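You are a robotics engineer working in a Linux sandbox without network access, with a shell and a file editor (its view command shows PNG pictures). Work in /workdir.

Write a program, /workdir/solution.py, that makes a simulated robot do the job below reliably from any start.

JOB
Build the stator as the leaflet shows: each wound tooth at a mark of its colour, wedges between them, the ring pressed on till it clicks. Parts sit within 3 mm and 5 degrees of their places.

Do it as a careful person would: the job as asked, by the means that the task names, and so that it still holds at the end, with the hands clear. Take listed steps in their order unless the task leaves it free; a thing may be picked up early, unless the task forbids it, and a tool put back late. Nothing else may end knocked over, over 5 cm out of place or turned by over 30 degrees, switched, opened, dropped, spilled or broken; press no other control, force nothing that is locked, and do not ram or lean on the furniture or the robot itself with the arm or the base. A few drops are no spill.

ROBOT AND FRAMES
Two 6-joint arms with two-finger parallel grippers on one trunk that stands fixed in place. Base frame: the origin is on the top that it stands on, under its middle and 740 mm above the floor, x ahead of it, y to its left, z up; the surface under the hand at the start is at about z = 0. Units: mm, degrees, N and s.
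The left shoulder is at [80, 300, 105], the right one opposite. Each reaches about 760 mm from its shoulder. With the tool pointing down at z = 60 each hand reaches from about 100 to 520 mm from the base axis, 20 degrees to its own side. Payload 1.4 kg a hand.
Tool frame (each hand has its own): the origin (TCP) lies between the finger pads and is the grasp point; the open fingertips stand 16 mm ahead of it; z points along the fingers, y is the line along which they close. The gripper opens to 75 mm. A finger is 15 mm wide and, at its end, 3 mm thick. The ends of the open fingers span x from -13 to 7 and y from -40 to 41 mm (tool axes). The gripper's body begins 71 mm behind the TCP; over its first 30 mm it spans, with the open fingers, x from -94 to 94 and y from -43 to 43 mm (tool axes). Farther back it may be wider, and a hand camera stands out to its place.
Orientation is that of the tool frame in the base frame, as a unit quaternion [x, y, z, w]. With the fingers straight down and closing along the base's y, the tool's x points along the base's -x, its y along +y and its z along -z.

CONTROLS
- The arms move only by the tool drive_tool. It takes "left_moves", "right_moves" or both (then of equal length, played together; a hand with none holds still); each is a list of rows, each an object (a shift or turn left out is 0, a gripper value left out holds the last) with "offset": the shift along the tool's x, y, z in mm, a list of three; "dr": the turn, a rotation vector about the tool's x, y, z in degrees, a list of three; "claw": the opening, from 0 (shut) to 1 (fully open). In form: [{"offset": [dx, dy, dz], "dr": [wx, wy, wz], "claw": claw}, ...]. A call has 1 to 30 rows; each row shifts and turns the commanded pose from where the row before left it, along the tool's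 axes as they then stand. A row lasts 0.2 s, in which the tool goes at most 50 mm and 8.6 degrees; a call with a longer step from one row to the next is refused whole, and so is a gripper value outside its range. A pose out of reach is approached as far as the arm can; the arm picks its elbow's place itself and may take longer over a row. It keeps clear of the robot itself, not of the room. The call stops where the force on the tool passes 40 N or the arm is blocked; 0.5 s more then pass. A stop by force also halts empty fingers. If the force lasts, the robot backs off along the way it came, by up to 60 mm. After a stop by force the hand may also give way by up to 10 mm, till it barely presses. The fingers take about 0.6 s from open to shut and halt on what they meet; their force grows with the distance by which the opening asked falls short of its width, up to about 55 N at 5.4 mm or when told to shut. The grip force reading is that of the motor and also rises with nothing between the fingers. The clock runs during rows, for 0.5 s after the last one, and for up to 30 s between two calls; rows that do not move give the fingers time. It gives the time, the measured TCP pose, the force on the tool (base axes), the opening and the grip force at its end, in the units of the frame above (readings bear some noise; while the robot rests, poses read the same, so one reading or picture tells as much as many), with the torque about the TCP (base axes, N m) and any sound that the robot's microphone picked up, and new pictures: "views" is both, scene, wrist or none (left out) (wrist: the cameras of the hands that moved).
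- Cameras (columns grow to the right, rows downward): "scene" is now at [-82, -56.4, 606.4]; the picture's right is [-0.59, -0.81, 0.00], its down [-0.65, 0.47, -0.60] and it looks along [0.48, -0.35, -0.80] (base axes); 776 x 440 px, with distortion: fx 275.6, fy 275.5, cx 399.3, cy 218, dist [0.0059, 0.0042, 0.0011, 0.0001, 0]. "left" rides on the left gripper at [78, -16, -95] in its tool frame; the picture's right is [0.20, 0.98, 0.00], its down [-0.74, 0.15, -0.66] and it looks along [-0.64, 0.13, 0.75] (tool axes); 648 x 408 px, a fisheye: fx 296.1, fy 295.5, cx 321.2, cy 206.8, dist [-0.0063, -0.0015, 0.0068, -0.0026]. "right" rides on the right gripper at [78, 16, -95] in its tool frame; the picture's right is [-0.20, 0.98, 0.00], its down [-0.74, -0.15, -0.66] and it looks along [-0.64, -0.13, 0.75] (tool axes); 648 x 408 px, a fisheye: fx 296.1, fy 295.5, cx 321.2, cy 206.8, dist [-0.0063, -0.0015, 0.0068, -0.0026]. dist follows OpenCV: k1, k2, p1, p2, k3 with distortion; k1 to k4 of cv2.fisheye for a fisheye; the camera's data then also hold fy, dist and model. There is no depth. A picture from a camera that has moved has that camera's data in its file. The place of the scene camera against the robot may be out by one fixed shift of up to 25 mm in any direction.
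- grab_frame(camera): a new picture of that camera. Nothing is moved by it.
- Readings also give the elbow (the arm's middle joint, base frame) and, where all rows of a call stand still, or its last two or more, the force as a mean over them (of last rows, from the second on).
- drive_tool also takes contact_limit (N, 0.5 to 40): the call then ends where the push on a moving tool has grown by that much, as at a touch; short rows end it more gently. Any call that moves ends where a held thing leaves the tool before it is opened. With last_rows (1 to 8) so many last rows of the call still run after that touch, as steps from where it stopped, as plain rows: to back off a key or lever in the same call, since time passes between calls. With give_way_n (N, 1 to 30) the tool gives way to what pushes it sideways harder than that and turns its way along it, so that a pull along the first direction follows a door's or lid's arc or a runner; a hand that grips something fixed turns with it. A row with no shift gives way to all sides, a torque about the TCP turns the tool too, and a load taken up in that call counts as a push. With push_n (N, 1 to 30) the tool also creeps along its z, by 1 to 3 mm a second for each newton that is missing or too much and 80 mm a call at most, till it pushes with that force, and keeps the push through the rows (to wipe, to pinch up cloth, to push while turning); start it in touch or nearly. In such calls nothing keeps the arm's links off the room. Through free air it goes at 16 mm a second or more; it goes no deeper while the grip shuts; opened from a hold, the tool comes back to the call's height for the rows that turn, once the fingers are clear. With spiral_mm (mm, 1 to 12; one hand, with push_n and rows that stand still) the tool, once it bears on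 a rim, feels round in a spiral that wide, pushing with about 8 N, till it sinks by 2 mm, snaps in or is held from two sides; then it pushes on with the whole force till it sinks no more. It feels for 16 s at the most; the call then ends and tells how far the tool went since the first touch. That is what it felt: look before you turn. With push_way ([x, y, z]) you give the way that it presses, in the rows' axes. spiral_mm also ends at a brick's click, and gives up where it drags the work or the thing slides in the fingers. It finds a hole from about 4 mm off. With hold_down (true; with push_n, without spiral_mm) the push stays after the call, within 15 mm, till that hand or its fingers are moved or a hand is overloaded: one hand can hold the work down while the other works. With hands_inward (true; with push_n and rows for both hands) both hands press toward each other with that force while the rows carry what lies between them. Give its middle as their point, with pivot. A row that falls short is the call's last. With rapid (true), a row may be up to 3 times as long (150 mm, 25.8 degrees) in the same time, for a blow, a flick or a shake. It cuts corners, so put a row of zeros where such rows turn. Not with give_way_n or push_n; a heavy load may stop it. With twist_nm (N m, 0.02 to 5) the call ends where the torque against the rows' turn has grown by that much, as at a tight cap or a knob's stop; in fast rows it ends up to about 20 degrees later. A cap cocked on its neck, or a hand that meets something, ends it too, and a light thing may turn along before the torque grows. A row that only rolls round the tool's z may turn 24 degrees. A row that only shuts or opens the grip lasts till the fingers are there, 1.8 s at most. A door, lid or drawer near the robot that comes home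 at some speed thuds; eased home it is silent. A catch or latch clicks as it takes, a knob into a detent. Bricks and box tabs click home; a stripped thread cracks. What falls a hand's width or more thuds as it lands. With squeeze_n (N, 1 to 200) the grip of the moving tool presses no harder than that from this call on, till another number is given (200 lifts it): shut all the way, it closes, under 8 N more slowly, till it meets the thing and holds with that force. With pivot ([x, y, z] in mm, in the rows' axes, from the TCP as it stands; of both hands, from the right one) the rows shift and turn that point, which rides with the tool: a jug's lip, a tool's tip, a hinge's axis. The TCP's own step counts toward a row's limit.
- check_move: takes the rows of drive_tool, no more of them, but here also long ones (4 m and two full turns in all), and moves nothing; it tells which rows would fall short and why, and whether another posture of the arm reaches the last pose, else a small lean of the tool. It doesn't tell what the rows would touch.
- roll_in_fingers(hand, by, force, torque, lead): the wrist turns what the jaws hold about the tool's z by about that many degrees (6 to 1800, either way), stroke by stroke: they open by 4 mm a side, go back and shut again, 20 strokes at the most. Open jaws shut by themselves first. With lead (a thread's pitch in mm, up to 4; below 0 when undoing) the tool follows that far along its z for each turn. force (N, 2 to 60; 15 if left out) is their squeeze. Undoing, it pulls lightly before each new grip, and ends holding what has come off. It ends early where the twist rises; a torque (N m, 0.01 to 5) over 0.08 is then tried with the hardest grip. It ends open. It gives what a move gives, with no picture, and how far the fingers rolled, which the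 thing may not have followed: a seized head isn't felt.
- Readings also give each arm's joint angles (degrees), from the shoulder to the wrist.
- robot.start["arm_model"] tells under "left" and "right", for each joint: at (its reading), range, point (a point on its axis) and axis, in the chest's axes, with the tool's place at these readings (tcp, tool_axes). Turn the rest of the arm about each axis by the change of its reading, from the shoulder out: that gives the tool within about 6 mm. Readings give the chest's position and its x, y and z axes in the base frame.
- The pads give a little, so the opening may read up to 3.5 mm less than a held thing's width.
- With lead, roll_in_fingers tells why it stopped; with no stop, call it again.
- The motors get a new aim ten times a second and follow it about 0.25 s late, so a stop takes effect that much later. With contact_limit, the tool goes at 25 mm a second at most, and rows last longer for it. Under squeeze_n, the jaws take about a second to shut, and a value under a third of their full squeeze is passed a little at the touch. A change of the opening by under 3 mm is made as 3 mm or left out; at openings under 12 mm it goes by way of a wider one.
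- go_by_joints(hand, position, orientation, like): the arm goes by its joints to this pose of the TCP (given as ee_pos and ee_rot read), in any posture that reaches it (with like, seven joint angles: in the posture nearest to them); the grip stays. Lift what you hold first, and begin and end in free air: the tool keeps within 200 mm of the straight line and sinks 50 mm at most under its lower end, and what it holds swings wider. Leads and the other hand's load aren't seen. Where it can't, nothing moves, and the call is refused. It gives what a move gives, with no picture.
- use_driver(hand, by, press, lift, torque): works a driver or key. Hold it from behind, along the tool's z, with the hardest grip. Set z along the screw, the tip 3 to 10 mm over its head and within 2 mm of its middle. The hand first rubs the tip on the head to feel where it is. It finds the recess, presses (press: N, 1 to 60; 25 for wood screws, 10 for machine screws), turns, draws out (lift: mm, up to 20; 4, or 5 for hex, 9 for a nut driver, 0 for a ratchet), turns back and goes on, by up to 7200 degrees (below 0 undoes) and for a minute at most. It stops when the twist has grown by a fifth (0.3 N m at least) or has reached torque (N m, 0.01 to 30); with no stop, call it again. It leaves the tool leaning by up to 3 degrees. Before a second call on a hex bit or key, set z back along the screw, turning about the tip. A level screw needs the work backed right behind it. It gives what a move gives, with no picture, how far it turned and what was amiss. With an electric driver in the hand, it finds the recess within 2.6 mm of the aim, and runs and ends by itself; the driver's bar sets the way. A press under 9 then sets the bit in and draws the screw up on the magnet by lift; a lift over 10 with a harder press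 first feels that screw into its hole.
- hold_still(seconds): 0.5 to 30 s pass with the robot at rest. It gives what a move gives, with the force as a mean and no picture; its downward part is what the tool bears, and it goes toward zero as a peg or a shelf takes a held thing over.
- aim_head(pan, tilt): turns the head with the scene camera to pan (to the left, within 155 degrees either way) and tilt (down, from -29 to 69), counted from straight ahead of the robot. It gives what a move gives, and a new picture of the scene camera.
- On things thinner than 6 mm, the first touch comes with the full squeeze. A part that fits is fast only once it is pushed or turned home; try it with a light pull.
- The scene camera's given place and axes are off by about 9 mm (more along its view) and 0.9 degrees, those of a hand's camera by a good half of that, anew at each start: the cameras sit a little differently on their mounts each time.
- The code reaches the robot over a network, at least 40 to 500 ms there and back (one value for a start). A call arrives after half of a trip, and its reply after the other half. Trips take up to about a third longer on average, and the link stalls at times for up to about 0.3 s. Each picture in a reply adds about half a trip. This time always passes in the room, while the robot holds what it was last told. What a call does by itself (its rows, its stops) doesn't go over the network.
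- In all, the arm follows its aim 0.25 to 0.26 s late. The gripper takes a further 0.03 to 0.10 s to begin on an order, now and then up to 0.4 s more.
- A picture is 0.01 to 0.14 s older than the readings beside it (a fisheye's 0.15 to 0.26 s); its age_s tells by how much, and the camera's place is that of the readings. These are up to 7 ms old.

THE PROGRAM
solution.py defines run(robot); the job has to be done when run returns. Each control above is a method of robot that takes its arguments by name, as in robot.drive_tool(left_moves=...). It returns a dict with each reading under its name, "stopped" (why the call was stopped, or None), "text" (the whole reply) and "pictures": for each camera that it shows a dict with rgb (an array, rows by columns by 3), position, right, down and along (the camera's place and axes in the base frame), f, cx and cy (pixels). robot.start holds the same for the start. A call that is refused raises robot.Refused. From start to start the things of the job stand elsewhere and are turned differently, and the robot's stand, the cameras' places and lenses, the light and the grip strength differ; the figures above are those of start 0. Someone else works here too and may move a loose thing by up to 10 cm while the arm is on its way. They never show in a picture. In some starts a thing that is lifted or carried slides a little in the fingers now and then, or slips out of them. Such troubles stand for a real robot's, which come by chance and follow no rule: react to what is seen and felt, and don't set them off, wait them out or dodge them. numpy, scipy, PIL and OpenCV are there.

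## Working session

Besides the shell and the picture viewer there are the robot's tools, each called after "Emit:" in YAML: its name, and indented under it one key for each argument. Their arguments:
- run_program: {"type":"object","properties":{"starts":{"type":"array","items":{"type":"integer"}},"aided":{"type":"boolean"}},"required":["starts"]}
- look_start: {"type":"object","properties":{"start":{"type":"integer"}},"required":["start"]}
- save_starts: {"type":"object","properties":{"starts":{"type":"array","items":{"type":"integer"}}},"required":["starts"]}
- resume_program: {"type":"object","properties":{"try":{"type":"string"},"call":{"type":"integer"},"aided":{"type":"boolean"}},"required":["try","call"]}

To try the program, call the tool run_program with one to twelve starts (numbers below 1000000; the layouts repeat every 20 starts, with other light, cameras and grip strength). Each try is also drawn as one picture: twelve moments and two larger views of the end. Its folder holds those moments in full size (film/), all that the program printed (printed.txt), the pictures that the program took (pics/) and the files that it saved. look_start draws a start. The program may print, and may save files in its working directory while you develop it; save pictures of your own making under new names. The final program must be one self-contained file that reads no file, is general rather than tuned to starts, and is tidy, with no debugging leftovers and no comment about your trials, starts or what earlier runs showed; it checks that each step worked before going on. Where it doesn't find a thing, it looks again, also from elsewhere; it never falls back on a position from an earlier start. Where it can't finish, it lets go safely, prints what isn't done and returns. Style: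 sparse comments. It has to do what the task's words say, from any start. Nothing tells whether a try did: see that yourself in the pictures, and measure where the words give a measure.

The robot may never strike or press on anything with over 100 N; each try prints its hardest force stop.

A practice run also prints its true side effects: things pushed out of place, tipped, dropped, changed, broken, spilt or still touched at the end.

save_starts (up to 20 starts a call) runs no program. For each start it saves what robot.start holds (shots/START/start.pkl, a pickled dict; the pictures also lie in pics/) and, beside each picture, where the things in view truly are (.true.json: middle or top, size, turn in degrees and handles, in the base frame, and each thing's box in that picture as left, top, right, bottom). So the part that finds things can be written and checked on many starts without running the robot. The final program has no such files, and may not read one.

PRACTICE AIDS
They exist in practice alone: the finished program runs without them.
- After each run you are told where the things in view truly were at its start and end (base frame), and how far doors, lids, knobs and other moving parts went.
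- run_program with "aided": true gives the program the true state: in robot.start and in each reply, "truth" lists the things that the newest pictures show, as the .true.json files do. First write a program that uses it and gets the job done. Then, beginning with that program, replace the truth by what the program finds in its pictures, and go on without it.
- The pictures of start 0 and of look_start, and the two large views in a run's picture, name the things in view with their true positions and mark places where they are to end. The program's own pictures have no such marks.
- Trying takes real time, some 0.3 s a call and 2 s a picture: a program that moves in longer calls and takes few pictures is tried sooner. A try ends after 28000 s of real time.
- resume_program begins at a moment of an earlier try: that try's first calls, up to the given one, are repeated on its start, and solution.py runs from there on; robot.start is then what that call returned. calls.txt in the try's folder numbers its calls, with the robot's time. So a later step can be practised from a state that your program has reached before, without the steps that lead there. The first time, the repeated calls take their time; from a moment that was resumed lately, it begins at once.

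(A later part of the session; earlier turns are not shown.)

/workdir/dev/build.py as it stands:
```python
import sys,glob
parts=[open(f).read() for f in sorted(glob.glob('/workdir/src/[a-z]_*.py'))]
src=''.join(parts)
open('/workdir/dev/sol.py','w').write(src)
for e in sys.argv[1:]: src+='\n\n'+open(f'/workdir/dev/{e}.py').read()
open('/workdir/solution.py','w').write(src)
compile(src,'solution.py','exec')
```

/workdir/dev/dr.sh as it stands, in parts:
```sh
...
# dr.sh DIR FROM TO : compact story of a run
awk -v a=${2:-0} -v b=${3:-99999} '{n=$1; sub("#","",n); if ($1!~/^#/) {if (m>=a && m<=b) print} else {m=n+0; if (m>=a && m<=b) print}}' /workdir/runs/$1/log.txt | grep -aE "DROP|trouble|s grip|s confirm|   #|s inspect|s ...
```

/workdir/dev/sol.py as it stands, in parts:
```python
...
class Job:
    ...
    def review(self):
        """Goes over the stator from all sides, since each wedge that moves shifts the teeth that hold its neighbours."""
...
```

```bash
cd /workdir; grep -avE "s (check|settled|mount|down)|multi [ryb]" runs/061_start1005/log.txt | sed -E 's/^(#[0-9]+ s[0-9]+) [0-9]+s/\1/' | cut -c1-210 | head -90; grep -a "multi [ryb]" runs/061_start1005/log.txt | head -9 | cut -c1-150
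```

```text
#33 s1 survey rin[729.3 -268.6] rack False state [-1.9 0.4 -0.3 -2.7 0.7 1.8 -2.2 0.2 0.1 1.7 -0.0 -1.8 437.0 -155.2 103.7]
#51 s1 multi w20 0.90 91 91 at [0.9 -0.3 -0.2 -0.2 0.4 0.2] TRUE r 0.7 z 47.0 dyaw 2 tilt 0
#51 s1 multi w60 0.93 90 90 at [0.6 -1.0 -0.2 -0.5 0.1 2.3] TRUE r 0.4 z 47.0 dyaw 4 tilt 0
#51 s1 multi w100 0.89 93 93 at [-0.6 0.1 -0.2 -0.2 0.2 -0.2] TRUE r -0.6 z 47.0 dyaw 2 tilt 0
#51 s1 multi w140 0.92 93 93 at [-1.1 -0.4 -0.2 -0.0 0.1 -0.3] TRUE r -1.3 z 47.0 dyaw 2 tilt 0
#51 s1 multi w180 0.88 91 91 at [1.5 -0.2 -0.0 0.1 -0.1 0.8] TRUE r 1.5 z 47.0 dyaw 3 tilt 0
#51 s1 multi w-140 0.85 87 87 at [0.4 -0.5 0.2 0.1 -0.2 1.2]
#51 s1 multi w-100 0.81 88 88 at [1.1 -0.8 -0.1 0.4 -0.7 1.4]
#51 s1 multi w-60 0.86 88 88 at [-4.4 0.1 0.9 0.0 6.0 -0.9] TRUE r -4.0 z 48.0 dyaw 1 tilt 6
#51 s1 multi w-20 0.89 79 79 at [1.0 0.8 5.1 -0.4 -1.0 0.1] TRUE r 0.9 z 52.0 dyaw 2 tilt 0
#51 s1 review -60:[-8.5 0.2 1.2 0.0 6.0 -0.9] -20:[1.7 0.5 5.1 -0.4 -1.0 0.1] | tooth min [-0.5 -0.5 0.0 -2.8 0.0] max [0.6 0.9 0.0 3.2 0.0] wedge min [-4.0 -1.0 0.0 -0.8 0.0] max [1.5 0.9 5.0 2.2 6.0]
#59 s1 regrip [1.2 -0.7 -1.3]
#63 s2 lifted w 24.5 F [6.6 4.9 -9.7]
#70 s2 regrip 23.40 44.95
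#80 s2 pushed 5.16 [-0.0 -2.3 3.4] [3.3 2.1 1.0]
#81 s2 pushed 5.16 [-0.4 -1.0 6.4] [-3.2 -0.9 9.8]
#82 s2 pushed 5.16 [2.4 0.3 2.2] [2.6 1.7 1.2]
#101 s2 multi w20 0.91 91 91 at [1.0 -0.1 -0.2 0.1 0.0 0.2] TRUE r 0.7 z 47.0 dyaw 2 tilt 0
#101 s2 multi w60 0.89 88 88 at [0.4 -0.5 -0.2 0.3 0.5 1.9] TRUE r 0.4 z 47.0 dyaw 4 tilt 0
#101 s2 multi w100 0.89 89 89 at [-0.6 -0.0 -0.1 -0.3 0.2 -0.1] TRUE r -0.6 z 47.0 dyaw 2 tilt 0
#101 s2 multi w140 0.92 90 90 at [-1.2 -0.4 -0.2 -0.1 0.4 -0.2] TRUE r -1.3 z 47.0 dyaw 2 tilt 0
#101 s2 multi w180 0.86 92 92 at [1.5 -0.2 -0.2 -0.1 -0.0 0.8] TRUE r 1.5 z 47.0 dyaw 3 tilt 0
#101 s2 multi w-140 0.92 92 92 at [0.7 -0.7 0.1 0.0 -0.5 1.7]
#101 s2 multi w-100 0.84 86 86 at [1.4 -1.3 -0.1 0.2 -0.5 2.3]
#101 s2 multi w-60 0.88 92 92 at [-0.1 0.2 -0.0 0.2 -0.4 1.7] TRUE r -0.4 z 47.0 dyaw 4 tilt 0
#101 s2 multi w-20 0.92 83 83 at [1.0 0.8 0.0 -0.2 -0.4 -0.0] TRUE r 0.9 z 47.0 dyaw 2 tilt 0
#101 s2 review  | tooth min [-0.5 -0.5 0.0 0.2 0.0] max [0.6 0.9 0.0 2.2 0.0] wedge min [-1.3 -1.0 0.0 0.2 0.0] max [1.5 0.9 0.0 2.2 0.0]
#101 s2 plan ring [729.3 -268.6] right w16 cost 22.8 roll 109 tilt 18 -> seat 0
#103 s3 inspect 0.55 [715.1 -287.2 7.5] yaw 0 tilt 0 up [0.0 0.0] moved 23
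#103 s3 plan ring [715.1 -287.2] right w16 cost 20.2 roll 111 tilt 15 -> seat 0
#105 s4 inspect 0.59 [715.2 -285.9 7.5] yaw 0 tilt 0 up [0.0 0.0] moved 1
#105 s4 plan ring [715.2 -285.9] right w16 cost 20.1 roll 111 tilt 15 -> seat 0
#107 s5 closer 0.48 0.75 [0.0 2.9 0.4 0.3]
#111 s5 table -0.63 [-5.3 -0.2 3.6]
#113 s5 grip w 15.5 off [-1.0 -1.3 -1.7]
#117 s6 sight 0.79 dhold [2.6 -0.5 -2.0 0.6 0.1 0.5] H 0.89 dH [1.7 1.1 0.6]
#120 s7 sight 0.68 dhold [0.0 -0.0 0.1 0.1 -0.1 -0.1] H 0.95 dH [2.8 1.7 0.3]
#122 s8 sight 0.66 dhold [0.1 -0.0 -0.1 -0.1 0.1 -0.3] H 1.00 dH [3.2 2.0 -0.2]
#143 s8 multi w20 0.76 91 91 at [0.6 -0.1 -0.3 -0.1 0.6 0.3] TRUE r 0.8 z 47.0 dyaw 2 tilt 0
#143 s8 multi w60 0.71 81 81 at [-0.1 -0.7 -0.1 -0.2 0.5 1.5] TRUE r 0.6 z 47.0 dyaw 4 tilt 0
#143 s8 multi w100 0.71 89 89 at [-0.8 0.3 -0.0 0.2 0.3 -0.1] TRUE r -0.5 z 47.0 dyaw 2 tilt 0
#143 s8 multi w140 0.69 93 93 at [-1.3 -0.4 -0.2 -0.0 0.2 -0.1] TRUE r -1.3 z 47.0 dyaw 2 tilt 0
#143 s8 multi w180 0.76 92 92 at [1.2 0.1 -0.2 0.2 0.0 1.1] TRUE r 1.5 z 47.0 dyaw 3 tilt 0
#143 s8 multi w-140 0.78 92 92 at [0.5 -0.4 0.0 -0.1 -0.5 1.3]
#143 s8 multi w-100 0.75 96 96 at [1.3 -1.2 0.1 -0.3 -0.6 2.3]
#143 s8 multi w-60 0.74 98 98 at [-0.2 0.3 0.1 0.1 -0.5 1.3] TRUE r -0.5 z 47.0 dyaw 4 tilt 0
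#143 s8 multi w-20 0.68 93 93 at [0.9 1.0 0.1 -0.3 -0.7 0.5] TRUE r 0.9 z 47.0 dyaw 2 tilt 0
#143 s8 review  | tooth min [-0.9 -0.6 0.0 0.2 0.0] max [0.5 1.0 0.0 2.2 0.0] wedge min [-1.3 -0.9 0.0 0.2 0.0] max [1.5 1.0 0.0 2.2 0.0]
#146 s9 ring 0.74 0.80 at [0.5 -0.2 -0.4 -0.5 0.2 -0.0] dH [0.9 1.6 -1.3]
#149 s9 stance left 9.69 [-41.3 43.8 53.7 75.8 -3.4 102.7] [79.3 23.5 18.2]
#151 s10 ring 0.83 0.68 at [1.1 -0.7 -0.2 0.2 -0.3 0.0] dH [1.3 0.9 0.4]
#154 s10 stance right 9.57 [10.7 43.5 51.8 80.7 9.5 24.3] [-76.7 -23.2 19.4]
#155 s10 press 1 [-0.4 1.3 2.1 2.4 -1.0 5.7] [-0.3 -2.2 2.8 1.3 0.7 3.3] None
#156 s10 press 4 [-0.1 1.9 1.2 1.8 0.1 8.2] [-0.4 -0.6 2.1 -1.1 0.2 6.2] None
   #157 heard: snap
#157 s10 press 8 [0.0 2.7 -0.6 0.9 -0.9 10.7] [-0.2 -0.5 0.4 -0.2 0.2 7.8] snap
#180 s10 multi w20 0.70 88 88 at [0.6 -0.1 -0.3 -0.2 0.5 0.4] TRUE r 0.8 z 47.0 dyaw 2 tilt 0
#180 s10 multi w60 0.69 85 85 at [-0.2 -0.8 -0.0 -0.3 0.6 1.8] TRUE r 0.6 z 47.0 dyaw 4 tilt 0
#180 s10 multi w100 0.69 91 91 at [-0.8 0.3 -0.1 0.2 0.3 -0.1] TRUE r -0.5 z 47.0 dyaw 2 tilt 0
#180 s10 multi w140 0.73 95 95 at [-1.4 -0.3 -0.2 0.1 0.2 -0.2] TRUE r -1.3 z 47.0 dyaw 2 tilt 0
#180 s10 multi w180 0.78 92 92 at [1.2 -0.1 -0.2 -0.1 0.2 0.9] TRUE r 1.5 z 47.0 dyaw 3 tilt 0
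#180 s10 multi w-140 0.78 94 94 at [0.7 -0.5 -0.1 -0.2 -0.6 1.6]
#180 s10 multi w-100 0.76 95 95 at [1.3 -1.3 -0.0 -0.4 -0.6 2.3]
#180 s10 multi w-60 0.73 98 98 at [-0.1 0.2 0.1 -0.1 -0.6 1.2] TRUE r -0.5 z 47.0 dyaw 4 tilt 0
#180 s10 multi w-20 0.70 92 92 at [0.8 1.0 0.2 -0.5 -0.7 0.4] TRUE r 0.9 z 47.0 dyaw 2 tilt 0
#180 s10 review  | tooth min [-0.9 -0.6 0.0 0.2 0.0] max [0.5 1.0 0.0 2.2 0.0] wedge min [-1.3 -0.9 0.0 0.2 0.0] max [1.5 1.0 0.0 2.2 0.0]
#181 s10 end filled [3, 3, 3, 9, 1] clicked True t 1169  tooth min [-0.9 -0.6 0.0 0.2 0.0] max [0.5 1.0 0.0 2.2 0.0] wedge min [-1.3 -0.9 0.0 0.2 0.0] max [1.5 1.0 0.0 2.2 0.0]
#51 s1 626s multi r0 0.89 82 82 at [0.3 0.7 -0.0 0.5 0.1 0.2] TRUE r nan z 42.0 dyaw 2 tilt 0
#51 s1 628s multi r120 0.89 78 78 at [-0.0 0.2 -0.1 0.5 0.0 -0.2] TRUE r nan z 42.0 dyaw 2 tilt 0
#51 s1 629s multi r-120 0.85 75 75 at [0.1 -0.7 -0.0 -0.2 -0.0 1.2] TRUE r nan z 42.0 dyaw 3 tilt 0
#51 s1 631s multi y40 0.93 84 84 at [0.2 -0.2 0.1 0.2 -0.0 1.8] TRUE r nan z 42.0 dyaw 4 tilt 0
#51 s1 632s multi y160 0.92 82 82 at [0.5 -0.5 0.1 -0.5 -0.5 0.5] TRUE r nan z 42.0 dyaw 3 tilt 0
#51 s1 634s multi y-80 0.81 76 76 at [-0.0 -0.7 0.2 0.6 0.1 3.4] TRUE r nan z 42.0 dyaw 5 tilt 0
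#51 s1 635s multi b80 0.89 88 88 at [-0.0 -0.3 0.1 -0.1 0.2 2.0] TRUE r nan z 42.0 dyaw 4 tilt 0
#51 s1 636s multi b-160 0.88 83 83 at [0.2 -0.5 -0.0 -0.1 0.4 0.2] TRUE r nan z 42.0 dyaw 2 tilt 0
#51 s1 638s multi b-40 0.86 78 78 at [-0.0 0.8 0.1 -0.2 -0.2 -2.5] TRUE r nan z 42.0 dyaw -1 tilt 0
```

```bash
cd /workdir; rm -rf /tmp/src_061; cp -r src /tmp/src_061
for d in runs/060_*; do echo $d $(awk '{print $4}' $d/calls.txt | sort | uniq -c | tr '\n' ' ') $(tail -1 $d/calls.txt | cut -d' ' -f2); done; awk '$4=="check_move"{n++; next} {if(n>15) print NR, $2, n; n=0}' runs/060_start1009/calls.txt
```

```text
runs/060_start1001 59 check_move 548 drive_tool 5 go_by_joints 129 grab_frame 940.9
runs/060_start1005 28 check_move 529 drive_tool 130 grab_frame 997.6
runs/060_start1006 24 check_move 472 drive_tool 115 grab_frame 978.4
runs/060_start1007 31 check_move 433 drive_tool 121 grab_frame 826.3
runs/060_start1008 32 check_move 571 drive_tool 144 grab_frame 1150.4
runs/060_start1009 1311 check_move 475 drive_tool 130 grab_frame 1055.9
runs/060_start1011 82 check_move 507 drive_tool 127 grab_frame 1121.9
runs/060_start1012 27 check_move 536 drive_tool 128 grab_frame 977.6
runs/060_start1013 41 check_move 621 drive_tool 142 grab_frame 1071.6
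runs/060_start1014 8 check_move 436 drive_tool 118 grab_frame 902.1
runs/060_start1015 27 check_move 661 drive_tool 145 grab_frame 1377.4
runs/060_start1019 39 check_move 594 drive_tool 140 grab_frame 1204.1
121 134.5 49
226 148.3 104
350 164.1 122
475 183.6 123
508 192.5 31
636 209.3 126
678 220.0 40
805 238.3 125
852 249.6 45
971 266.7 117
1007 276.9 34
1120 306.9 108
1237 323.0 115
1349 341.3 110
1384 349.8 33
```

View /workdir/runs/060_start1009/film.png

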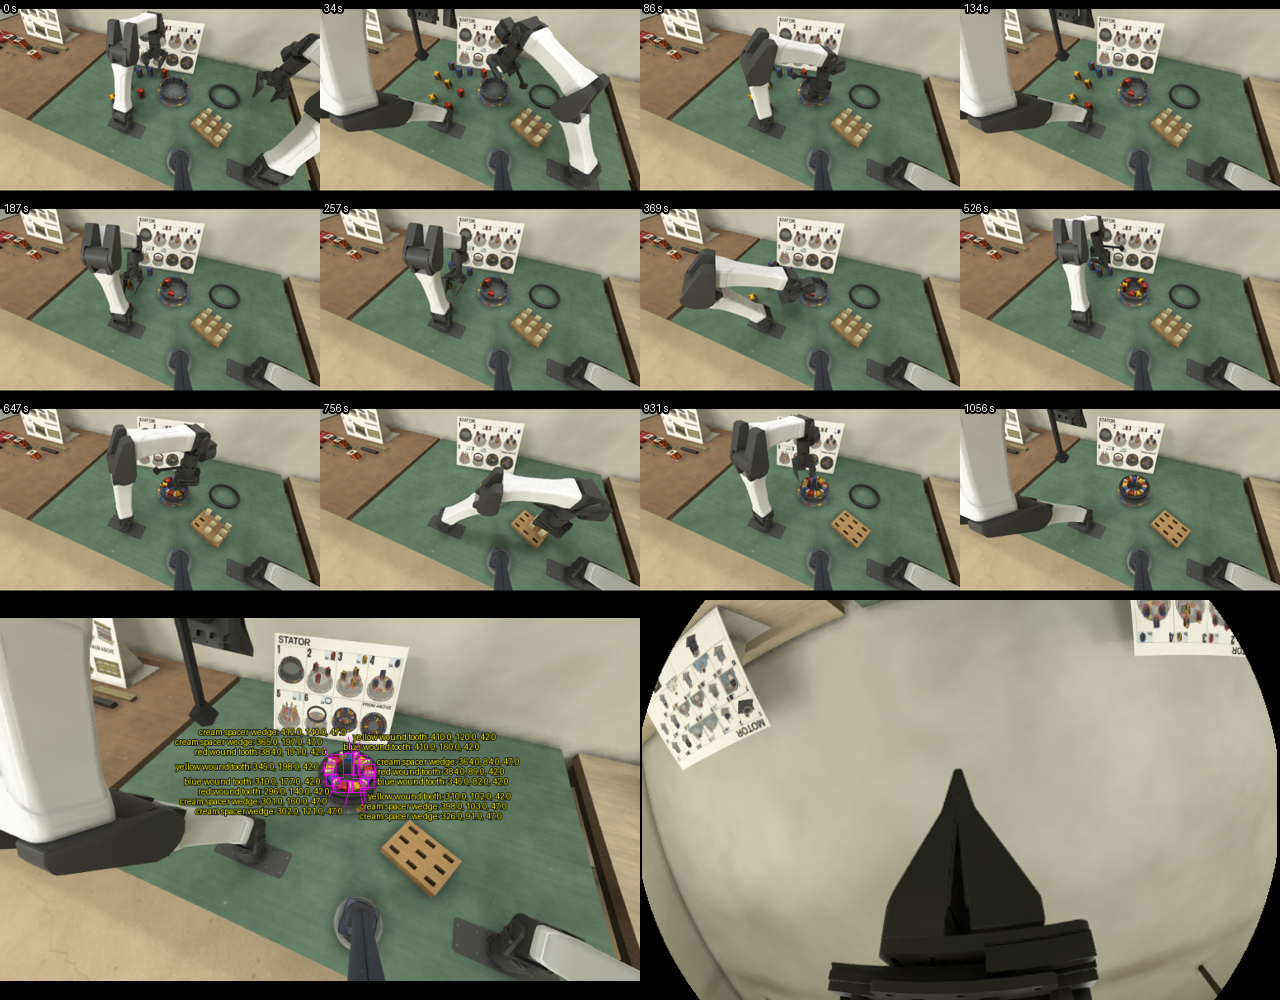

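```bash
cd /workdir; python dev/build.py dbg
```

```text
(no output)
```

Emit:
run_program:
  starts: [349,369,389,345,340,342,343,344,350,356,357,358]
  aided: true

```text
start 349: the program ran to its end; ended at 1398 s after 983 calls; force stops 0; side effects: none; picture: runs/062_start349/film.png
truly, at the start (base frame, mm): red wound tooth middle [464.0, 248.0, 34.0], turned -18.0 degrees; yellow wound tooth middle [166.0, 438.0, 34.0], turned 47.0 degrees; blue wound tooth middle [410.0, 405.0, 34.0], turned 13.0 degrees; yellow wound tooth middle [329.0, 519.0, 34.0], turned 8.0 degrees; blue wound tooth middle [450.0, 487.0, 34.0], turned -9.0 degrees; red wound tooth middle [261.0, 314.0, 34.0], turned -23.0 degrees; yellow wound tooth middle [293.0, 417.0, 34.0], turned -68.0 degrees; blue wound tooth middle [447.0, 345.0, 34.0], turned 12.0 degrees; cream spacer wedge middle [189.0, -37.0, 45.0], turned -116.0 degrees; cream spacer wedge middle [167.0, -84.0, 45.0], turned -116.0 degrees; cream spacer wedge middle [144.0, -131.0, 45.0], turned -116.0 degrees; cream spacer wedge middle [225.0, -54.0, 45.0], turned -116.0 degrees; cream spacer wedge middle [203.0, -101.0, 45.0], turned -116.0 degrees; cream spacer wedge middle [181.0, -148.0, 45.0], turned -116.0 degrees; cream spacer wedge middle [261.0, -72.0, 45.0], turned -116.0 degrees; cream spacer wedge middle [239.0, -119.0, 45.0], turned -116.0 degrees
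truly, at the end (base frame, mm): red wound tooth middle [385.0, 190.0, 42.0], turned 61.0 degrees; yellow wound tooth middle [345.0, 198.0, 42.0], turned 101.0 degrees; blue wound tooth middle [311.0, 178.0, 42.0], turned 142.0 degrees; red wound tooth middle [384.0, 89.0, 42.0], turned -60.0 degrees; yellow wound tooth middle [410.0, 120.0, 42.0], turned -20.0 degrees; blue wound tooth middle [345.0, 82.0, 42.0], turned -100.0 degrees; red wound tooth middle [296.0, 140.0, 42.0], turned -179.0 degrees; yellow wound tooth middle [311.0, 102.0, 42.0], turned -141.0 degrees; blue wound tooth middle [410.0, 160.0, 42.0], turned 21.0 degrees; cream spacer wedge middle [301.0, 160.0, 47.0], turned 161.0 degrees; cream spacer wedge middle [365.0, 84.0, 47.0], turned -80.0 degrees; cream spacer wedge middle [398.0, 104.0, 47.0], turned -40.0 degrees; cream spacer wedge middle [302.0, 120.0, 47.0], turned -160.0 degrees; cream spacer wedge middle [399.0, 177.0, 47.0], turned 41.0 degrees; cream spacer wedge middle [413.0, 140.0, 47.0], turned 1.0 degrees; cream spacer wedge middle [326.0, 89.0, 47.0], turned -121.0 degrees

start 369: the program ran to its end; ended at 1425 s after 841 calls; force stops 0; side effects: none; picture: runs/062_start369/film.png
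truly, at the start (base frame, mm): red wound tooth middle [464.0, 248.0, 34.0], turned -18.0 degrees; yellow wound tooth middle [166.0, 438.0, 34.0], turned 47.0 degrees; blue wound tooth middle [410.0, 405.0, 34.0], turned 13.0 degrees; red wound tooth middle [150.0, 331.0, 34.0], turned 15.0 degrees; yellow wound tooth middle [329.0, 519.0, 34.0], turned 8.0 degrees; blue wound tooth middle [450.0, 487.0, 34.0], turned -9.0 degrees; red wound tooth middle [261.0, 314.0, 34.0], turned -23.0 degrees; yellow wound tooth middle [293.0, 417.0, 34.0], turned -68.0 degrees; blue wound tooth middle [447.0, 345.0, 34.0], turned 12.0 degrees; cream spacer wedge middle [189.0, -37.0, 45.0], turned -116.0 degrees; cream spacer wedge middle [167.0, -84.0, 45.0], turned -116.0 degrees; cream spacer wedge middle [144.0, -131.0, 45.0], turned -116.0 degrees; cream spacer wedge middle [225.0, -54.0, 45.0], turned -116.0 degrees; cream spacer wedge middle [203.0, -101.0, 45.0], turned -116.0 degrees; cream spacer wedge middle [181.0, -148.0, 45.0], turned -116.0 degrees; cream spacer wedge middle [261.0, -72.0, 45.0], turned -116.0 degrees
truly, at the end (base frame, mm): red wound tooth middle [384.0, 191.0, 42.0], turned 60.0 degrees; yellow wound tooth middle [345.0, 198.0, 42.0], turned 100.0 degrees; blue wound tooth middle [309.0, 177.0, 42.0], turned 137.0 degrees; red wound tooth middle [296.0, 139.0, 42.0], turned 180.0 degrees; yellow wound tooth middle [310.0, 102.0, 42.0], turned -140.0 degrees; blue wound tooth middle [345.0, 82.0, 42.0], turned -100.0 degrees; red wound tooth middle [384.0, 89.0, 42.0], turned -60.0 degrees; yellow wound tooth middle [410.0, 120.0, 42.0], turned -20.0 degrees; blue wound tooth middle [410.0, 160.0, 42.0], turned 20.0 degrees; cream spacer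 wedge middle [300.0, 159.0, 47.0], turned 160.0 degrees; cream spacer wedge middle [365.0, 82.0, 47.0], turned -80.0 degrees; cream spacer wedge middle [413.0, 140.0, 47.0], turned 0.0 degrees; cream spacer wedge middle [301.0, 120.0, 47.0], turned -160.0 degrees; cream spacer wedge middle [400.0, 178.0, 47.0], turned 40.0 degrees; cream spacer wedge middle [399.0, 103.0, 47.0], turned -40.0 degrees; cream spacer wedge middle [327.0, 91.0, 47.0], turned -120.0 degrees

start 389: the program ran to its end; ended at 1389 s after 2037 calls; force stops 0; side effects: none; picture: runs/062_start389/film.png
truly, at the start (base frame, mm): red wound tooth middle [464.0, 248.0, 34.0], turned -18.0 degrees; yellow wound tooth middle [166.0, 438.0, 34.0], turned 47.0 degrees; blue wound tooth middle [410.0, 405.0, 34.0], turned 13.0 degrees; yellow wound tooth middle [329.0, 519.0, 34.0], turned 8.0 degrees; blue wound tooth middle [450.0, 487.0, 34.0], turned -9.0 degrees; red wound tooth middle [261.0, 314.0, 34.0], turned -23.0 degrees; yellow wound tooth middle [293.0, 417.0, 34.0], turned -68.0 degrees; blue wound tooth middle [447.0, 345.0, 34.0], turned 12.0 degrees; cream spacer wedge middle [189.0, -37.0, 45.0], turned -116.0 degrees; cream spacer wedge middle [167.0, -84.0, 45.0], turned -116.0 degrees; cream spacer wedge middle [144.0, -131.0, 45.0], turned -116.0 degrees; cream spacer wedge middle [225.0, -54.0, 45.0], turned -116.0 degrees; cream spacer wedge middle [203.0, -101.0, 45.0], turned -116.0 degrees; cream spacer wedge middle [181.0, -148.0, 45.0], turned -116.0 degrees; cream spacer wedge middle [261.0, -72.0, 45.0], turned -116.0 degrees; cream spacer wedge middle [239.0, -119.0, 45.0], turned -116.0 degrees
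truly, at the end (base frame, mm): red wound tooth middle [384.0, 191.0, 42.0], turned 60.0 degrees; yellow wound tooth middle [345.0, 198.0, 42.0], turned 100.0 degrees; blue wound tooth middle [310.0, 177.0, 42.0], turned 140.0 degrees; red wound tooth middle [384.0, 89.0, 42.0], turned -57.0 degrees; yellow wound tooth middle [310.0, 102.0, 42.0], turned -139.0 degrees; blue wound tooth middle [344.0, 83.0, 42.0], turned -99.0 degrees; red wound tooth middle [297.0, 140.0, 42.0], turned 180.0 degrees; yellow wound tooth middle [410.0, 119.0, 42.0], turned -16.0 degrees; blue wound tooth middle [410.0, 159.0, 42.0], turned 23.0 degrees; cream spacer wedge middle [301.0, 160.0, 47.0], turned 160.0 degrees; cream spacer wedge middle [364.0, 83.0, 47.0], turned -79.0 degrees; cream spacer wedge middle [398.0, 102.0, 47.0], turned -37.0 degrees; cream spacer wedge middle [301.0, 121.0, 47.0], turned -160.0 degrees; cream spacer wedge middle [398.0, 177.0, 47.0], turned 40.0 degrees; cream spacer wedge middle [412.0, 139.0, 47.0], turned 2.0 degrees; cream spacer wedge middle [326.0, 91.0, 47.0], turned -119.0 degrees

start 345: the program did not end by itself; ended at 904 s after 670 calls; force stops 0; side effects: none; picture: runs/062_start345/film.png
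truly, at the start (base frame, mm): red wound tooth middle [410.0, -19.0, 34.0], turned 72.0 degrees; yellow wound tooth middle [91.0, 18.0, 34.0], turned 36.0 degrees; blue wound tooth middle [360.0, 28.0, 34.0], turned 14.0 degrees; red wound tooth middle [125.0, -112.0, 34.0], turned 68.0 degrees; yellow wound tooth middle [179.0, 55.0, 34.0], turned 34.0 degrees; blue wound tooth middle [177.0, 134.0, 34.0], turned 46.0 degrees; red wound tooth middle [231.0, -108.0, 34.0], turned 64.0 degrees; yellow wound tooth middle [250.0, 31.0, 34.0], turned -136.0 degrees; blue wound tooth middle [303.0, -177.0, 34.0], turned 56.0 degrees; cream spacer wedge middle [364.0, -463.0, 45.0], turned -11.0 degrees; cream spacer wedge middle [415.0, -473.0, 45.0], turned -11.0 degrees; cream spacer wedge middle [466.0, -483.0, 45.0], turned -11.0 degrees; cream spacer wedge middle [372.0, -424.0, 45.0], turned -11.0 degrees; cream spacer wedge middle [423.0, -434.0, 45.0], turned -11.0 degrees; cream spacer wedge middle [474.0, -444.0, 45.0], turned -11.0 degrees; cream spacer wedge middle [380.0, -384.0, 45.0], turned -11.0 degrees
truly, at the end (base frame, mm): red wound tooth middle [419.0, -89.0, 42.0], turned 102.0 degrees; yellow wound tooth middle [489.0, -120.0, 42.0], turned 25.0 degrees; blue wound tooth middle [377.0, -151.0, 42.0], turned -179.0 degrees; red wound tooth middle [394.0, -187.0, 42.0], turned -137.0 degrees; yellow wound tooth middle [430.0, -203.0, 42.0], turned -96.0 degrees; blue wound tooth middle [468.0, -193.0, 42.0], turned -55.0 degrees; red wound tooth middle [492.0, -160.0, 42.0], turned -15.0 degrees; yellow wound tooth middle [386.0, -112.0, 42.0], turned 143.0 degrees; blue wound tooth middle [460.0, -92.0, 42.0], turned 66.0 degrees; cream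 spacer wedge middle [378.0, -130.0, 47.0], turned 163.0 degrees; cream spacer wedge middle [482.0, -178.0, 47.0], turned -35.0 degrees; cream spacer wedge middle [475.0, -106.0, 47.0], turned 46.0 degrees; cream spacer wedge middle [411.0, -198.0, 47.0], turned -116.0 degrees; cream spacer wedge middle [400.0, -98.0, 47.0], turned 123.0 degrees; cream spacer wedge middle [493.0, -140.0, 47.0], turned 5.0 degrees; cream spacer wedge middle [382.0, -171.0, 47.0], turned -157.0 degrees

start 340: the program ran to its end; ended at 1031 s after 674 calls; force stops 0; side effects: none; picture: runs/062_start340/film.png
truly, at the start (base frame, mm): red wound tooth middle [407.0, -120.0, 34.0], turned 8.0 degrees; yellow wound tooth middle [345.0, 137.0, 34.0], turned 0.0 degrees; blue wound tooth middle [396.0, -17.0, 34.0], turned 3.0 degrees; red wound tooth middle [147.0, -78.0, 34.0], turned -19.0 degrees; yellow wound tooth middle [262.0, 113.0, 34.0], turned 30.0 degrees; blue wound tooth middle [353.0, 74.0, 34.0], turned 29.0 degrees; red wound tooth middle [174.0, -144.0, 34.0], turned -12.0 degrees; yellow wound tooth middle [217.0, 1.0, 34.0], turned 4.0 degrees; blue wound tooth middle [219.0, -54.0, 34.0], turned -2.0 degrees; cream spacer wedge middle [153.0, -437.0, 45.0], turned -123.0 degrees; cream spacer wedge middle [125.0, -481.0, 45.0], turned -123.0 degrees; cream spacer wedge middle [215.0, -415.0, 45.0], turned -123.0 degrees; cream spacer wedge middle [187.0, -458.0, 45.0], turned -123.0 degrees; cream spacer wedge middle [159.0, -502.0, 45.0], turned -123.0 degrees; cream spacer wedge middle [249.0, -436.0, 45.0], turned -123.0 degrees; cream spacer wedge middle [221.0, -480.0, 45.0], turned -123.0 degrees
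truly, at the end (base frame, mm): red wound tooth middle [384.0, -209.0, 42.0], turned 60.0 degrees; yellow wound tooth middle [345.0, -202.0, 42.0], turned 101.0 degrees; blue wound tooth middle [410.0, -240.0, 42.0], turned 20.0 degrees; red wound tooth middle [296.0, -260.0, 42.0], turned 180.0 degrees; yellow wound tooth middle [310.0, -297.0, 42.0], turned -139.0 degrees; blue wound tooth middle [310.0, -223.0, 42.0], turned 139.0 degrees; red wound tooth middle [385.0, -310.0, 42.0], turned -62.0 degrees; yellow wound tooth middle [411.0, -279.0, 42.0], turned -21.0 degrees; blue wound tooth middle [345.0, -317.0, 42.0], turned -99.0 degrees; cream spacer wedge middle [365.0, -203.0, 47.0], turned 81.0 degrees; cream spacer wedge middle [326.0, -209.0, 47.0], turned 119.0 degrees; cream spacer wedge middle [412.0, -259.0, 47.0], turned 0.0 degrees; cream spacer wedge middle [300.0, -280.0, 47.0], turned -159.0 degrees; cream spacer wedge middle [400.0, -296.0, 47.0], turned -41.0 degrees; cream spacer wedge middle [364.0, -315.0, 47.0], turned -79.0 degrees; cream spacer wedge middle [326.0, -309.0, 47.0], turned -119.0 degrees

start 342: the program ran to its end; ended at 1259 s after 625 calls; force stops 0; side effects: none; picture: runs/062_start342/film.png
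truly, at the start (base frame, mm): red wound tooth middle [419.0, 370.0, 34.0], turned -128.0 degrees; yellow wound tooth middle [140.0, 524.0, 34.0], turned 11.0 degrees; blue wound tooth middle [458.0, 461.0, 34.0], turned 26.0 degrees; red wound tooth middle [122.0, 427.0, 34.0], turned -16.0 degrees; yellow wound tooth middle [267.0, 571.0, 34.0], turned 6.0 degrees; blue wound tooth middle [364.0, 638.0, 34.0], turned 7.0 degrees; red wound tooth middle [196.0, 341.0, 34.0], turned 36.0 degrees; yellow wound tooth middle [237.0, 428.0, 34.0], turned -11.0 degrees; blue wound tooth middle [290.0, 344.0, 34.0], turned -34.0 degrees; cream spacer wedge middle [142.0, 100.0, 45.0], turned -87.0 degrees; cream spacer wedge middle [144.0, 48.0, 45.0], turned -87.0 degrees; cream spacer wedge middle [147.0, -4.0, 45.0], turned -87.0 degrees; cream spacer wedge middle [182.0, 102.0, 45.0], turned -87.0 degrees; cream spacer wedge middle [184.0, 50.0, 45.0], turned -87.0 degrees; cream spacer wedge middle [187.0, -2.0, 45.0], turned -87.0 degrees; cream spacer wedge middle [222.0, 104.0, 45.0], turned -87.0 degrees
truly, at the end (base frame, mm): red wound tooth middle [296.0, 240.0, 42.0], turned 180.0 degrees; yellow wound tooth middle [345.0, 298.0, 42.0], turned 100.0 degrees; blue wound tooth middle [310.0, 278.0, 42.0], turned 140.0 degrees; red wound tooth middle [384.0, 189.0, 42.0], turned -60.0 degrees; yellow wound tooth middle [310.0, 202.0, 42.0], turned -140.0 degrees; blue wound tooth middle [345.0, 182.0, 42.0], turned -101.0 degrees; red wound tooth middle [384.0, 291.0, 42.0], turned 60.0 degrees; yellow wound tooth middle [410.0, 220.0, 42.0], turned -20.0 degrees; blue wound tooth middle [410.0, 260.0, 42.0], turned 20.0 degrees; cream spacer wedge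 middle [365.0, 297.0, 47.0], turned 80.0 degrees; cream spacer wedge middle [326.0, 290.0, 47.0], turned 120.0 degrees; cream spacer wedge middle [399.0, 277.0, 47.0], turned 40.0 degrees; cream spacer wedge middle [301.0, 260.0, 47.0], turned 160.0 degrees; cream spacer wedge middle [326.0, 189.0, 47.0], turned -122.0 degrees; cream spacer wedge middle [400.0, 202.0, 47.0], turned -42.0 degrees; cream spacer wedge middle [300.0, 220.0, 47.0], turned -160.0 degrees

start 343: the program ran to its end; ended at 1046 s after 726 calls; force stops 0; side effects: none; picture: runs/062_start343/film.png
truly, at the start (base frame, mm): red wound tooth middle [433.0, -125.0, 34.0], turned -168.0 degrees; yellow wound tooth middle [121.0, -13.0, 34.0], turned 17.0 degrees; blue wound tooth middle [416.0, 13.0, 34.0], turned -14.0 degrees; red wound tooth middle [240.0, 9.0, 34.0], turned -6.0 degrees; yellow wound tooth middle [353.0, 112.0, 34.0], turned -21.0 degrees; blue wound tooth middle [280.0, 125.0, 34.0], turned 18.0 degrees; red wound tooth middle [125.0, -195.0, 34.0], turned 156.0 degrees; yellow wound tooth middle [254.0, -91.0, 34.0], turned -97.0 degrees; blue wound tooth middle [240.0, -163.0, 34.0], turned 35.0 degrees; cream spacer wedge middle [133.0, -447.0, 45.0], turned -62.0 degrees; cream spacer wedge middle [158.0, -493.0, 45.0], turned -62.0 degrees; cream spacer wedge middle [182.0, -539.0, 45.0], turned -62.0 degrees; cream spacer wedge middle [169.0, -428.0, 45.0], turned -62.0 degrees; cream spacer wedge middle [193.0, -474.0, 45.0], turned -62.0 degrees; cream spacer wedge middle [218.0, -520.0, 45.0], turned -62.0 degrees; cream spacer wedge middle [204.0, -410.0, 45.0], turned -62.0 degrees
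truly, at the end (base frame, mm): red wound tooth middle [297.0, -260.0, 42.0], turned 180.0 degrees; yellow wound tooth middle [410.0, -280.0, 42.0], turned -20.0 degrees; blue wound tooth middle [410.0, -240.0, 42.0], turned 21.0 degrees; red wound tooth middle [384.0, -311.0, 42.0], turned -60.0 degrees; yellow wound tooth middle [345.0, -202.0, 42.0], turned 100.0 degrees; blue wound tooth middle [345.0, -317.0, 42.0], turned -100.0 degrees; red wound tooth middle [384.0, -209.0, 42.0], turned 60.0 degrees; yellow wound tooth middle [309.0, -298.0, 42.0], turned -140.0 degrees; blue wound tooth middle [310.0, -222.0, 42.0], turned 141.0 degrees; cream spacer wedge middle [365.0, -203.0, 47.0], turned 80.0 degrees; cream spacer wedge middle [301.0, -279.0, 47.0], turned -160.0 degrees; cream spacer wedge middle [399.0, -297.0, 47.0], turned -41.0 degrees; cream spacer wedge middle [326.0, -210.0, 47.0], turned 120.0 degrees; cream spacer wedge middle [326.0, -309.0, 47.0], turned -120.0 degrees; cream spacer wedge middle [413.0, -260.0, 47.0], turned 0.0 degrees; cream spacer wedge middle [302.0, -240.0, 47.0], turned 161.0 degrees

start 344: the program ran to its end; ended at 1209 s after 894 calls; force stops 0; side effects: none; picture: runs/062_start344/film.png
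truly, at the start (base frame, mm): red wound tooth middle [391.0, 170.0, 34.0], turned 7.0 degrees; yellow wound tooth middle [170.0, 321.0, 34.0], turned 15.0 degrees; blue wound tooth middle [395.0, 327.0, 34.0], turned -13.0 degrees; red wound tooth middle [272.0, 309.0, 34.0], turned -9.0 degrees; yellow wound tooth middle [272.0, 420.0, 34.0], turned -20.0 degrees; blue wound tooth middle [459.0, 367.0, 34.0], turned -114.0 degrees; red wound tooth middle [228.0, 215.0, 34.0], turned 174.0 degrees; yellow wound tooth middle [418.0, 231.0, 34.0], turned 9.0 degrees; blue wound tooth middle [317.0, 191.0, 34.0], turned -23.0 degrees; cream spacer wedge middle [185.0, -152.0, 45.0], turned -81.0 degrees; cream spacer wedge middle [193.0, -204.0, 45.0], turned -81.0 degrees; cream spacer wedge middle [201.0, -255.0, 45.0], turned -81.0 degrees; cream spacer wedge middle [224.0, -146.0, 45.0], turned -81.0 degrees; cream spacer wedge middle [232.0, -198.0, 45.0], turned -81.0 degrees; cream spacer wedge middle [240.0, -249.0, 45.0], turned -81.0 degrees; cream spacer wedge middle [264.0, -140.0, 45.0], turned -81.0 degrees
truly, at the end (base frame, mm): red wound tooth middle [384.0, -11.0, 42.0], turned -60.0 degrees; yellow wound tooth middle [310.0, 2.0, 42.0], turned -140.0 degrees; blue wound tooth middle [310.0, 78.0, 42.0], turned 140.0 degrees; red wound tooth middle [296.0, 41.0, 42.0], turned -177.0 degrees; yellow wound tooth middle [410.0, 19.0, 42.0], turned -20.0 degrees; blue wound tooth middle [345.0, -18.0, 42.0], turned -100.0 degrees; red wound tooth middle [385.0, 91.0, 42.0], turned 61.0 degrees; yellow wound tooth middle [345.0, 98.0, 42.0], turned 100.0 degrees; blue wound tooth middle [410.0, 61.0, 42.0], turned 20.0 degrees; cream spacer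 wedge middle [366.0, 97.0, 47.0], turned 81.0 degrees; cream spacer wedge middle [412.0, 41.0, 47.0], turned 0.0 degrees; cream spacer wedge middle [301.0, 60.0, 47.0], turned 162.0 degrees; cream spacer wedge middle [399.0, 77.0, 47.0], turned 40.0 degrees; cream spacer wedge middle [301.0, 21.0, 47.0], turned -159.0 degrees; cream spacer wedge middle [365.0, -15.0, 47.0], turned -80.0 degrees; cream spacer wedge middle [327.0, 91.0, 47.0], turned 120.0 degrees

start 350: the program ran to its end; ended at 932 s after 585 calls; force stops 0; side effects: none; picture: runs/062_start350/film.png
truly, at the start (base frame, mm): red wound tooth middle [436.0, 280.0, 34.0], turned -4.0 degrees; yellow wound tooth middle [153.0, 446.0, 34.0], turned 22.0 degrees; blue wound tooth middle [462.0, 358.0, 34.0], turned 35.0 degrees; red wound tooth middle [161.0, 310.0, 34.0], turned -105.0 degrees; yellow wound tooth middle [320.0, 512.0, 34.0], turned -49.0 degrees; blue wound tooth middle [464.0, 510.0, 34.0], turned -13.0 degrees; red wound tooth middle [293.0, 254.0, 34.0], turned -4.0 degrees; yellow wound tooth middle [277.0, 436.0, 34.0], turned -29.0 degrees; blue wound tooth middle [378.0, 379.0, 34.0], turned 115.0 degrees; cream spacer wedge middle [104.0, 14.0, 45.0], turned -86.0 degrees; cream spacer wedge middle [107.0, -38.0, 45.0], turned -86.0 degrees; cream spacer wedge middle [111.0, -90.0, 45.0], turned -86.0 degrees; cream spacer wedge middle [144.0, 17.0, 45.0], turned -86.0 degrees; cream spacer wedge middle [147.0, -35.0, 45.0], turned -86.0 degrees; cream spacer wedge middle [151.0, -87.0, 45.0], turned -86.0 degrees; cream spacer wedge middle [183.0, 20.0, 45.0], turned -86.0 degrees
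truly, at the end (base frame, mm): red wound tooth middle [384.0, 191.0, 42.0], turned 61.0 degrees; yellow wound tooth middle [345.0, 198.0, 42.0], turned 100.0 degrees; blue wound tooth middle [410.0, 160.0, 42.0], turned 20.0 degrees; red wound tooth middle [297.0, 140.0, 42.0], turned -180.0 degrees; yellow wound tooth middle [310.0, 102.0, 42.0], turned -141.0 degrees; blue wound tooth middle [345.0, 82.0, 42.0], turned -100.0 degrees; red wound tooth middle [384.0, 89.0, 42.0], turned -60.0 degrees; yellow wound tooth middle [410.0, 120.0, 42.0], turned -20.0 degrees; blue wound tooth middle [310.0, 177.0, 42.0], turned 139.0 degrees; cream spacer wedge middle [365.0, 197.0, 47.0], turned 80.0 degrees; cream spacer wedge middle [301.0, 160.0, 47.0], turned 160.0 degrees; cream spacer wedge middle [365.0, 84.0, 47.0], turned -80.0 degrees; cream spacer wedge middle [326.0, 189.0, 47.0], turned 119.0 degrees; cream spacer wedge middle [326.0, 90.0, 47.0], turned -121.0 degrees; cream spacer wedge middle [412.0, 141.0, 47.0], turned 0.0 degrees; cream spacer wedge middle [302.0, 121.0, 47.0], turned -161.0 degrees

start 356: the program ran to its end; ended at 1487 s after 882 calls; force stops 0; side effects: none; picture: runs/062_start356/film.png
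truly, at the start (base frame, mm): red wound tooth middle [284.0, 59.0, 34.0], turned 25.0 degrees; yellow wound tooth middle [160.0, 271.0, 34.0], turned -31.0 degrees; blue wound tooth middle [494.0, 158.0, 34.0], turned 5.0 degrees; red wound tooth middle [155.0, 114.0, 34.0], turned 37.0 degrees; yellow wound tooth middle [294.0, 274.0, 34.0], turned -7.0 degrees; blue wound tooth middle [476.0, 298.0, 34.0], turned -14.0 degrees; red wound tooth middle [265.0, 177.0, 34.0], turned -175.0 degrees; yellow wound tooth middle [462.0, 225.0, 34.0], turned -15.0 degrees; blue wound tooth middle [385.0, 138.0, 34.0], turned 12.0 degrees; cream spacer wedge middle [160.0, -189.0, 45.0], turned -61.0 degrees; cream spacer wedge middle [186.0, -234.0, 45.0], turned -61.0 degrees; cream spacer wedge middle [211.0, -280.0, 45.0], turned -61.0 degrees; cream spacer wedge middle [195.0, -169.0, 45.0], turned -61.0 degrees; cream spacer wedge middle [221.0, -215.0, 45.0], turned -61.0 degrees; cream spacer wedge middle [246.0, -260.0, 45.0], turned -61.0 degrees; cream spacer wedge middle [230.0, -150.0, 45.0], turned -61.0 degrees
truly, at the end (base frame, mm): red wound tooth middle [384.0, -111.0, 42.0], turned -60.0 degrees; yellow wound tooth middle [310.0, -98.0, 42.0], turned -140.0 degrees; blue wound tooth middle [345.0, -117.0, 42.0], turned -100.0 degrees; red wound tooth middle [384.0, -9.0, 42.0], turned 59.0 degrees; yellow wound tooth middle [410.0, -81.0, 42.0], turned -20.0 degrees; blue wound tooth middle [310.0, -22.0, 42.0], turned 140.0 degrees; red wound tooth middle [297.0, -60.0, 42.0], turned 180.0 degrees; yellow wound tooth middle [345.0, -2.0, 42.0], turned 100.0 degrees; blue wound tooth middle [410.0, -39.0, 42.0], turned 20.0 degrees; cream spacer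 wedge middle [301.0, -40.0, 47.0], turned 160.0 degrees; cream spacer wedge middle [400.0, -98.0, 47.0], turned -40.0 degrees; cream spacer wedge middle [327.0, -12.0, 47.0], turned 120.0 degrees; cream spacer wedge middle [365.0, -117.0, 47.0], turned -80.0 degrees; cream spacer wedge middle [300.0, -80.0, 47.0], turned -160.0 degrees; cream spacer wedge middle [327.0, -110.0, 47.0], turned -121.0 degrees; cream spacer wedge middle [365.0, -3.0, 47.0], turned 79.0 degrees

start 357: the program did not end by itself; ended at 1047 s after 772 calls; force stops 0; side effects: none; picture: runs/062_start357/film.png
truly, at the start (base frame, mm): red wound tooth middle [431.0, 224.0, 34.0], turned 3.0 degrees; blue wound tooth middle [431.0, 299.0, 34.0], turned 80.0 degrees; red wound tooth middle [193.0, 282.0, 34.0], turned -33.0 degrees; yellow wound tooth middle [260.0, 360.0, 34.0], turned -3.0 degrees; blue wound tooth middle [429.0, 408.0, 34.0], turned 7.0 degrees; red wound tooth middle [214.0, 152.0, 34.0], turned -75.0 degrees; yellow wound tooth middle [267.0, 285.0, 34.0], turned -24.0 degrees; blue wound tooth middle [342.0, 192.0, 34.0], turned -27.0 degrees; cream spacer wedge middle [94.0, -71.0, 45.0], turned -64.0 degrees; cream spacer wedge middle [117.0, -118.0, 45.0], turned -64.0 degrees; cream spacer wedge middle [140.0, -164.0, 45.0], turned -64.0 degrees; cream spacer wedge middle [129.0, -53.0, 45.0], turned -64.0 degrees; cream spacer wedge middle [153.0, -100.0, 45.0], turned -64.0 degrees; cream spacer wedge middle [176.0, -146.0, 45.0], turned -64.0 degrees; cream spacer wedge middle [165.0, -35.0, 45.0], turned -64.0 degrees; cream spacer wedge middle [188.0, -82.0, 45.0], turned -64.0 degrees
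truly, at the end (base frame, mm): red wound tooth middle [383.0, -11.0, 42.0], turned -57.0 degrees; yellow wound tooth middle [310.0, 3.0, 42.0], turned -140.0 degrees; blue wound tooth middle [410.0, 61.0, 42.0], turned 18.0 degrees; red wound tooth middle [385.0, 91.0, 42.0], turned 60.0 degrees; yellow wound tooth middle [346.0, 98.0, 42.0], turned 103.0 degrees; blue wound tooth middle [344.0, -18.0, 42.0], turned -99.0 degrees; red wound tooth middle [296.0, 40.0, 42.0], turned 180.0 degrees; yellow wound tooth middle [410.0, 21.0, 42.0], turned -24.0 degrees; blue wound tooth middle [309.0, 77.0, 42.0], turned 137.0 degrees; cream spacer wedge middle [325.0, 91.0, 47.0], turned 121.0 degrees; cream spacer wedge middle [400.0, 78.0, 47.0], turned 40.0 degrees; cream spacer wedge middle [364.0, -18.0, 47.0], turned -79.0 degrees; cream spacer wedge middle [299.0, 59.0, 47.0], turned 160.0 degrees; cream spacer wedge middle [327.0, -9.0, 47.0], turned -120.0 degrees; cream spacer wedge middle [398.0, 5.0, 47.0], turned -40.0 degrees; cream spacer wedge middle [366.0, 98.0, 47.0], turned 80.0 degrees

start 358: the program ran to its end; ended at 2270 s after 975 calls; force stops 56, the hardest at 95 N; side effects: none; picture: runs/062_start358/film.png
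truly, at the start (base frame, mm): red wound tooth middle [391.0, 89.0, 34.0], turned 73.0 degrees; yellow wound tooth middle [126.0, -103.0, 34.0], turned 73.0 degrees; blue wound tooth middle [344.0, 11.0, 34.0], turned 33.0 degrees; red wound tooth middle [162.0, -42.0, 34.0], turned 72.0 degrees; yellow wound tooth middle [130.0, 24.0, 34.0], turned 35.0 degrees; blue wound tooth middle [151.0, 105.0, 34.0], turned 141.0 degrees; red wound tooth middle [235.0, -123.0, 34.0], turned 42.0 degrees; yellow wound tooth middle [209.0, 12.0, 34.0], turned 65.0 degrees; blue wound tooth middle [280.0, -16.0, 34.0], turned 49.0 degrees; cream spacer wedge middle [347.0, -355.0, 45.0], turned -73.0 degrees; cream spacer wedge middle [363.0, -404.0, 45.0], turned -73.0 degrees; cream spacer wedge middle [378.0, -454.0, 45.0], turned -73.0 degrees; cream spacer wedge middle [386.0, -343.0, 45.0], turned -73.0 degrees; cream spacer wedge middle [401.0, -392.0, 45.0], turned -73.0 degrees; cream spacer wedge middle [417.0, -442.0, 45.0], turned -73.0 degrees; cream spacer wedge middle [424.0, -331.0, 45.0], turned -73.0 degrees
truly, at the end (base frame, mm): red wound tooth middle [289.0, 586.0, 17.0], turned -112.0 degrees; yellow wound tooth middle [126.0, -103.0, 34.0], turned 73.0 degrees; blue wound tooth middle [344.0, 11.0, 34.0], turned 33.0 degrees; red wound tooth middle [419.0, -88.0, 42.0], turned 104.0 degrees; yellow wound tooth middle [130.0, 24.0, 34.0], turned 35.0 degrees; blue wound tooth middle [151.0, 105.0, 34.0], turned 141.0 degrees; red wound tooth middle [394.0, -187.0, 42.0], turned -138.0 degrees; yellow wound tooth middle [209.0, 12.0, 34.0], turned 65.0 degrees; blue wound tooth middle [280.0, -16.0, 34.0], turned 49.0 degrees; cream spacer wedge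 middle [347.0, -355.0, 45.0], turned -73.0 degrees; cream spacer wedge middle [363.0, -404.0, 45.0], turned -73.0 degrees; cream spacer wedge middle [378.0, -454.0, 45.0], turned -73.0 degrees; cream spacer wedge middle [386.0, -343.0, 45.0], turned -73.0 degrees; cream spacer wedge middle [401.0, -392.0, 45.0], turned -73.0 degrees; cream spacer wedge middle [417.0, -442.0, 45.0], turned -73.0 degrees; cream spacer wedge middle [424.0, -331.0, 45.0], turned -73.0 degrees
Not done: 1 x red tooth to set, 3 x yellow tooth to set, 3 x blue tooth to set, 9 x wedge to set, 1 x ring to set, the ring to press home; the way is blocked.
```

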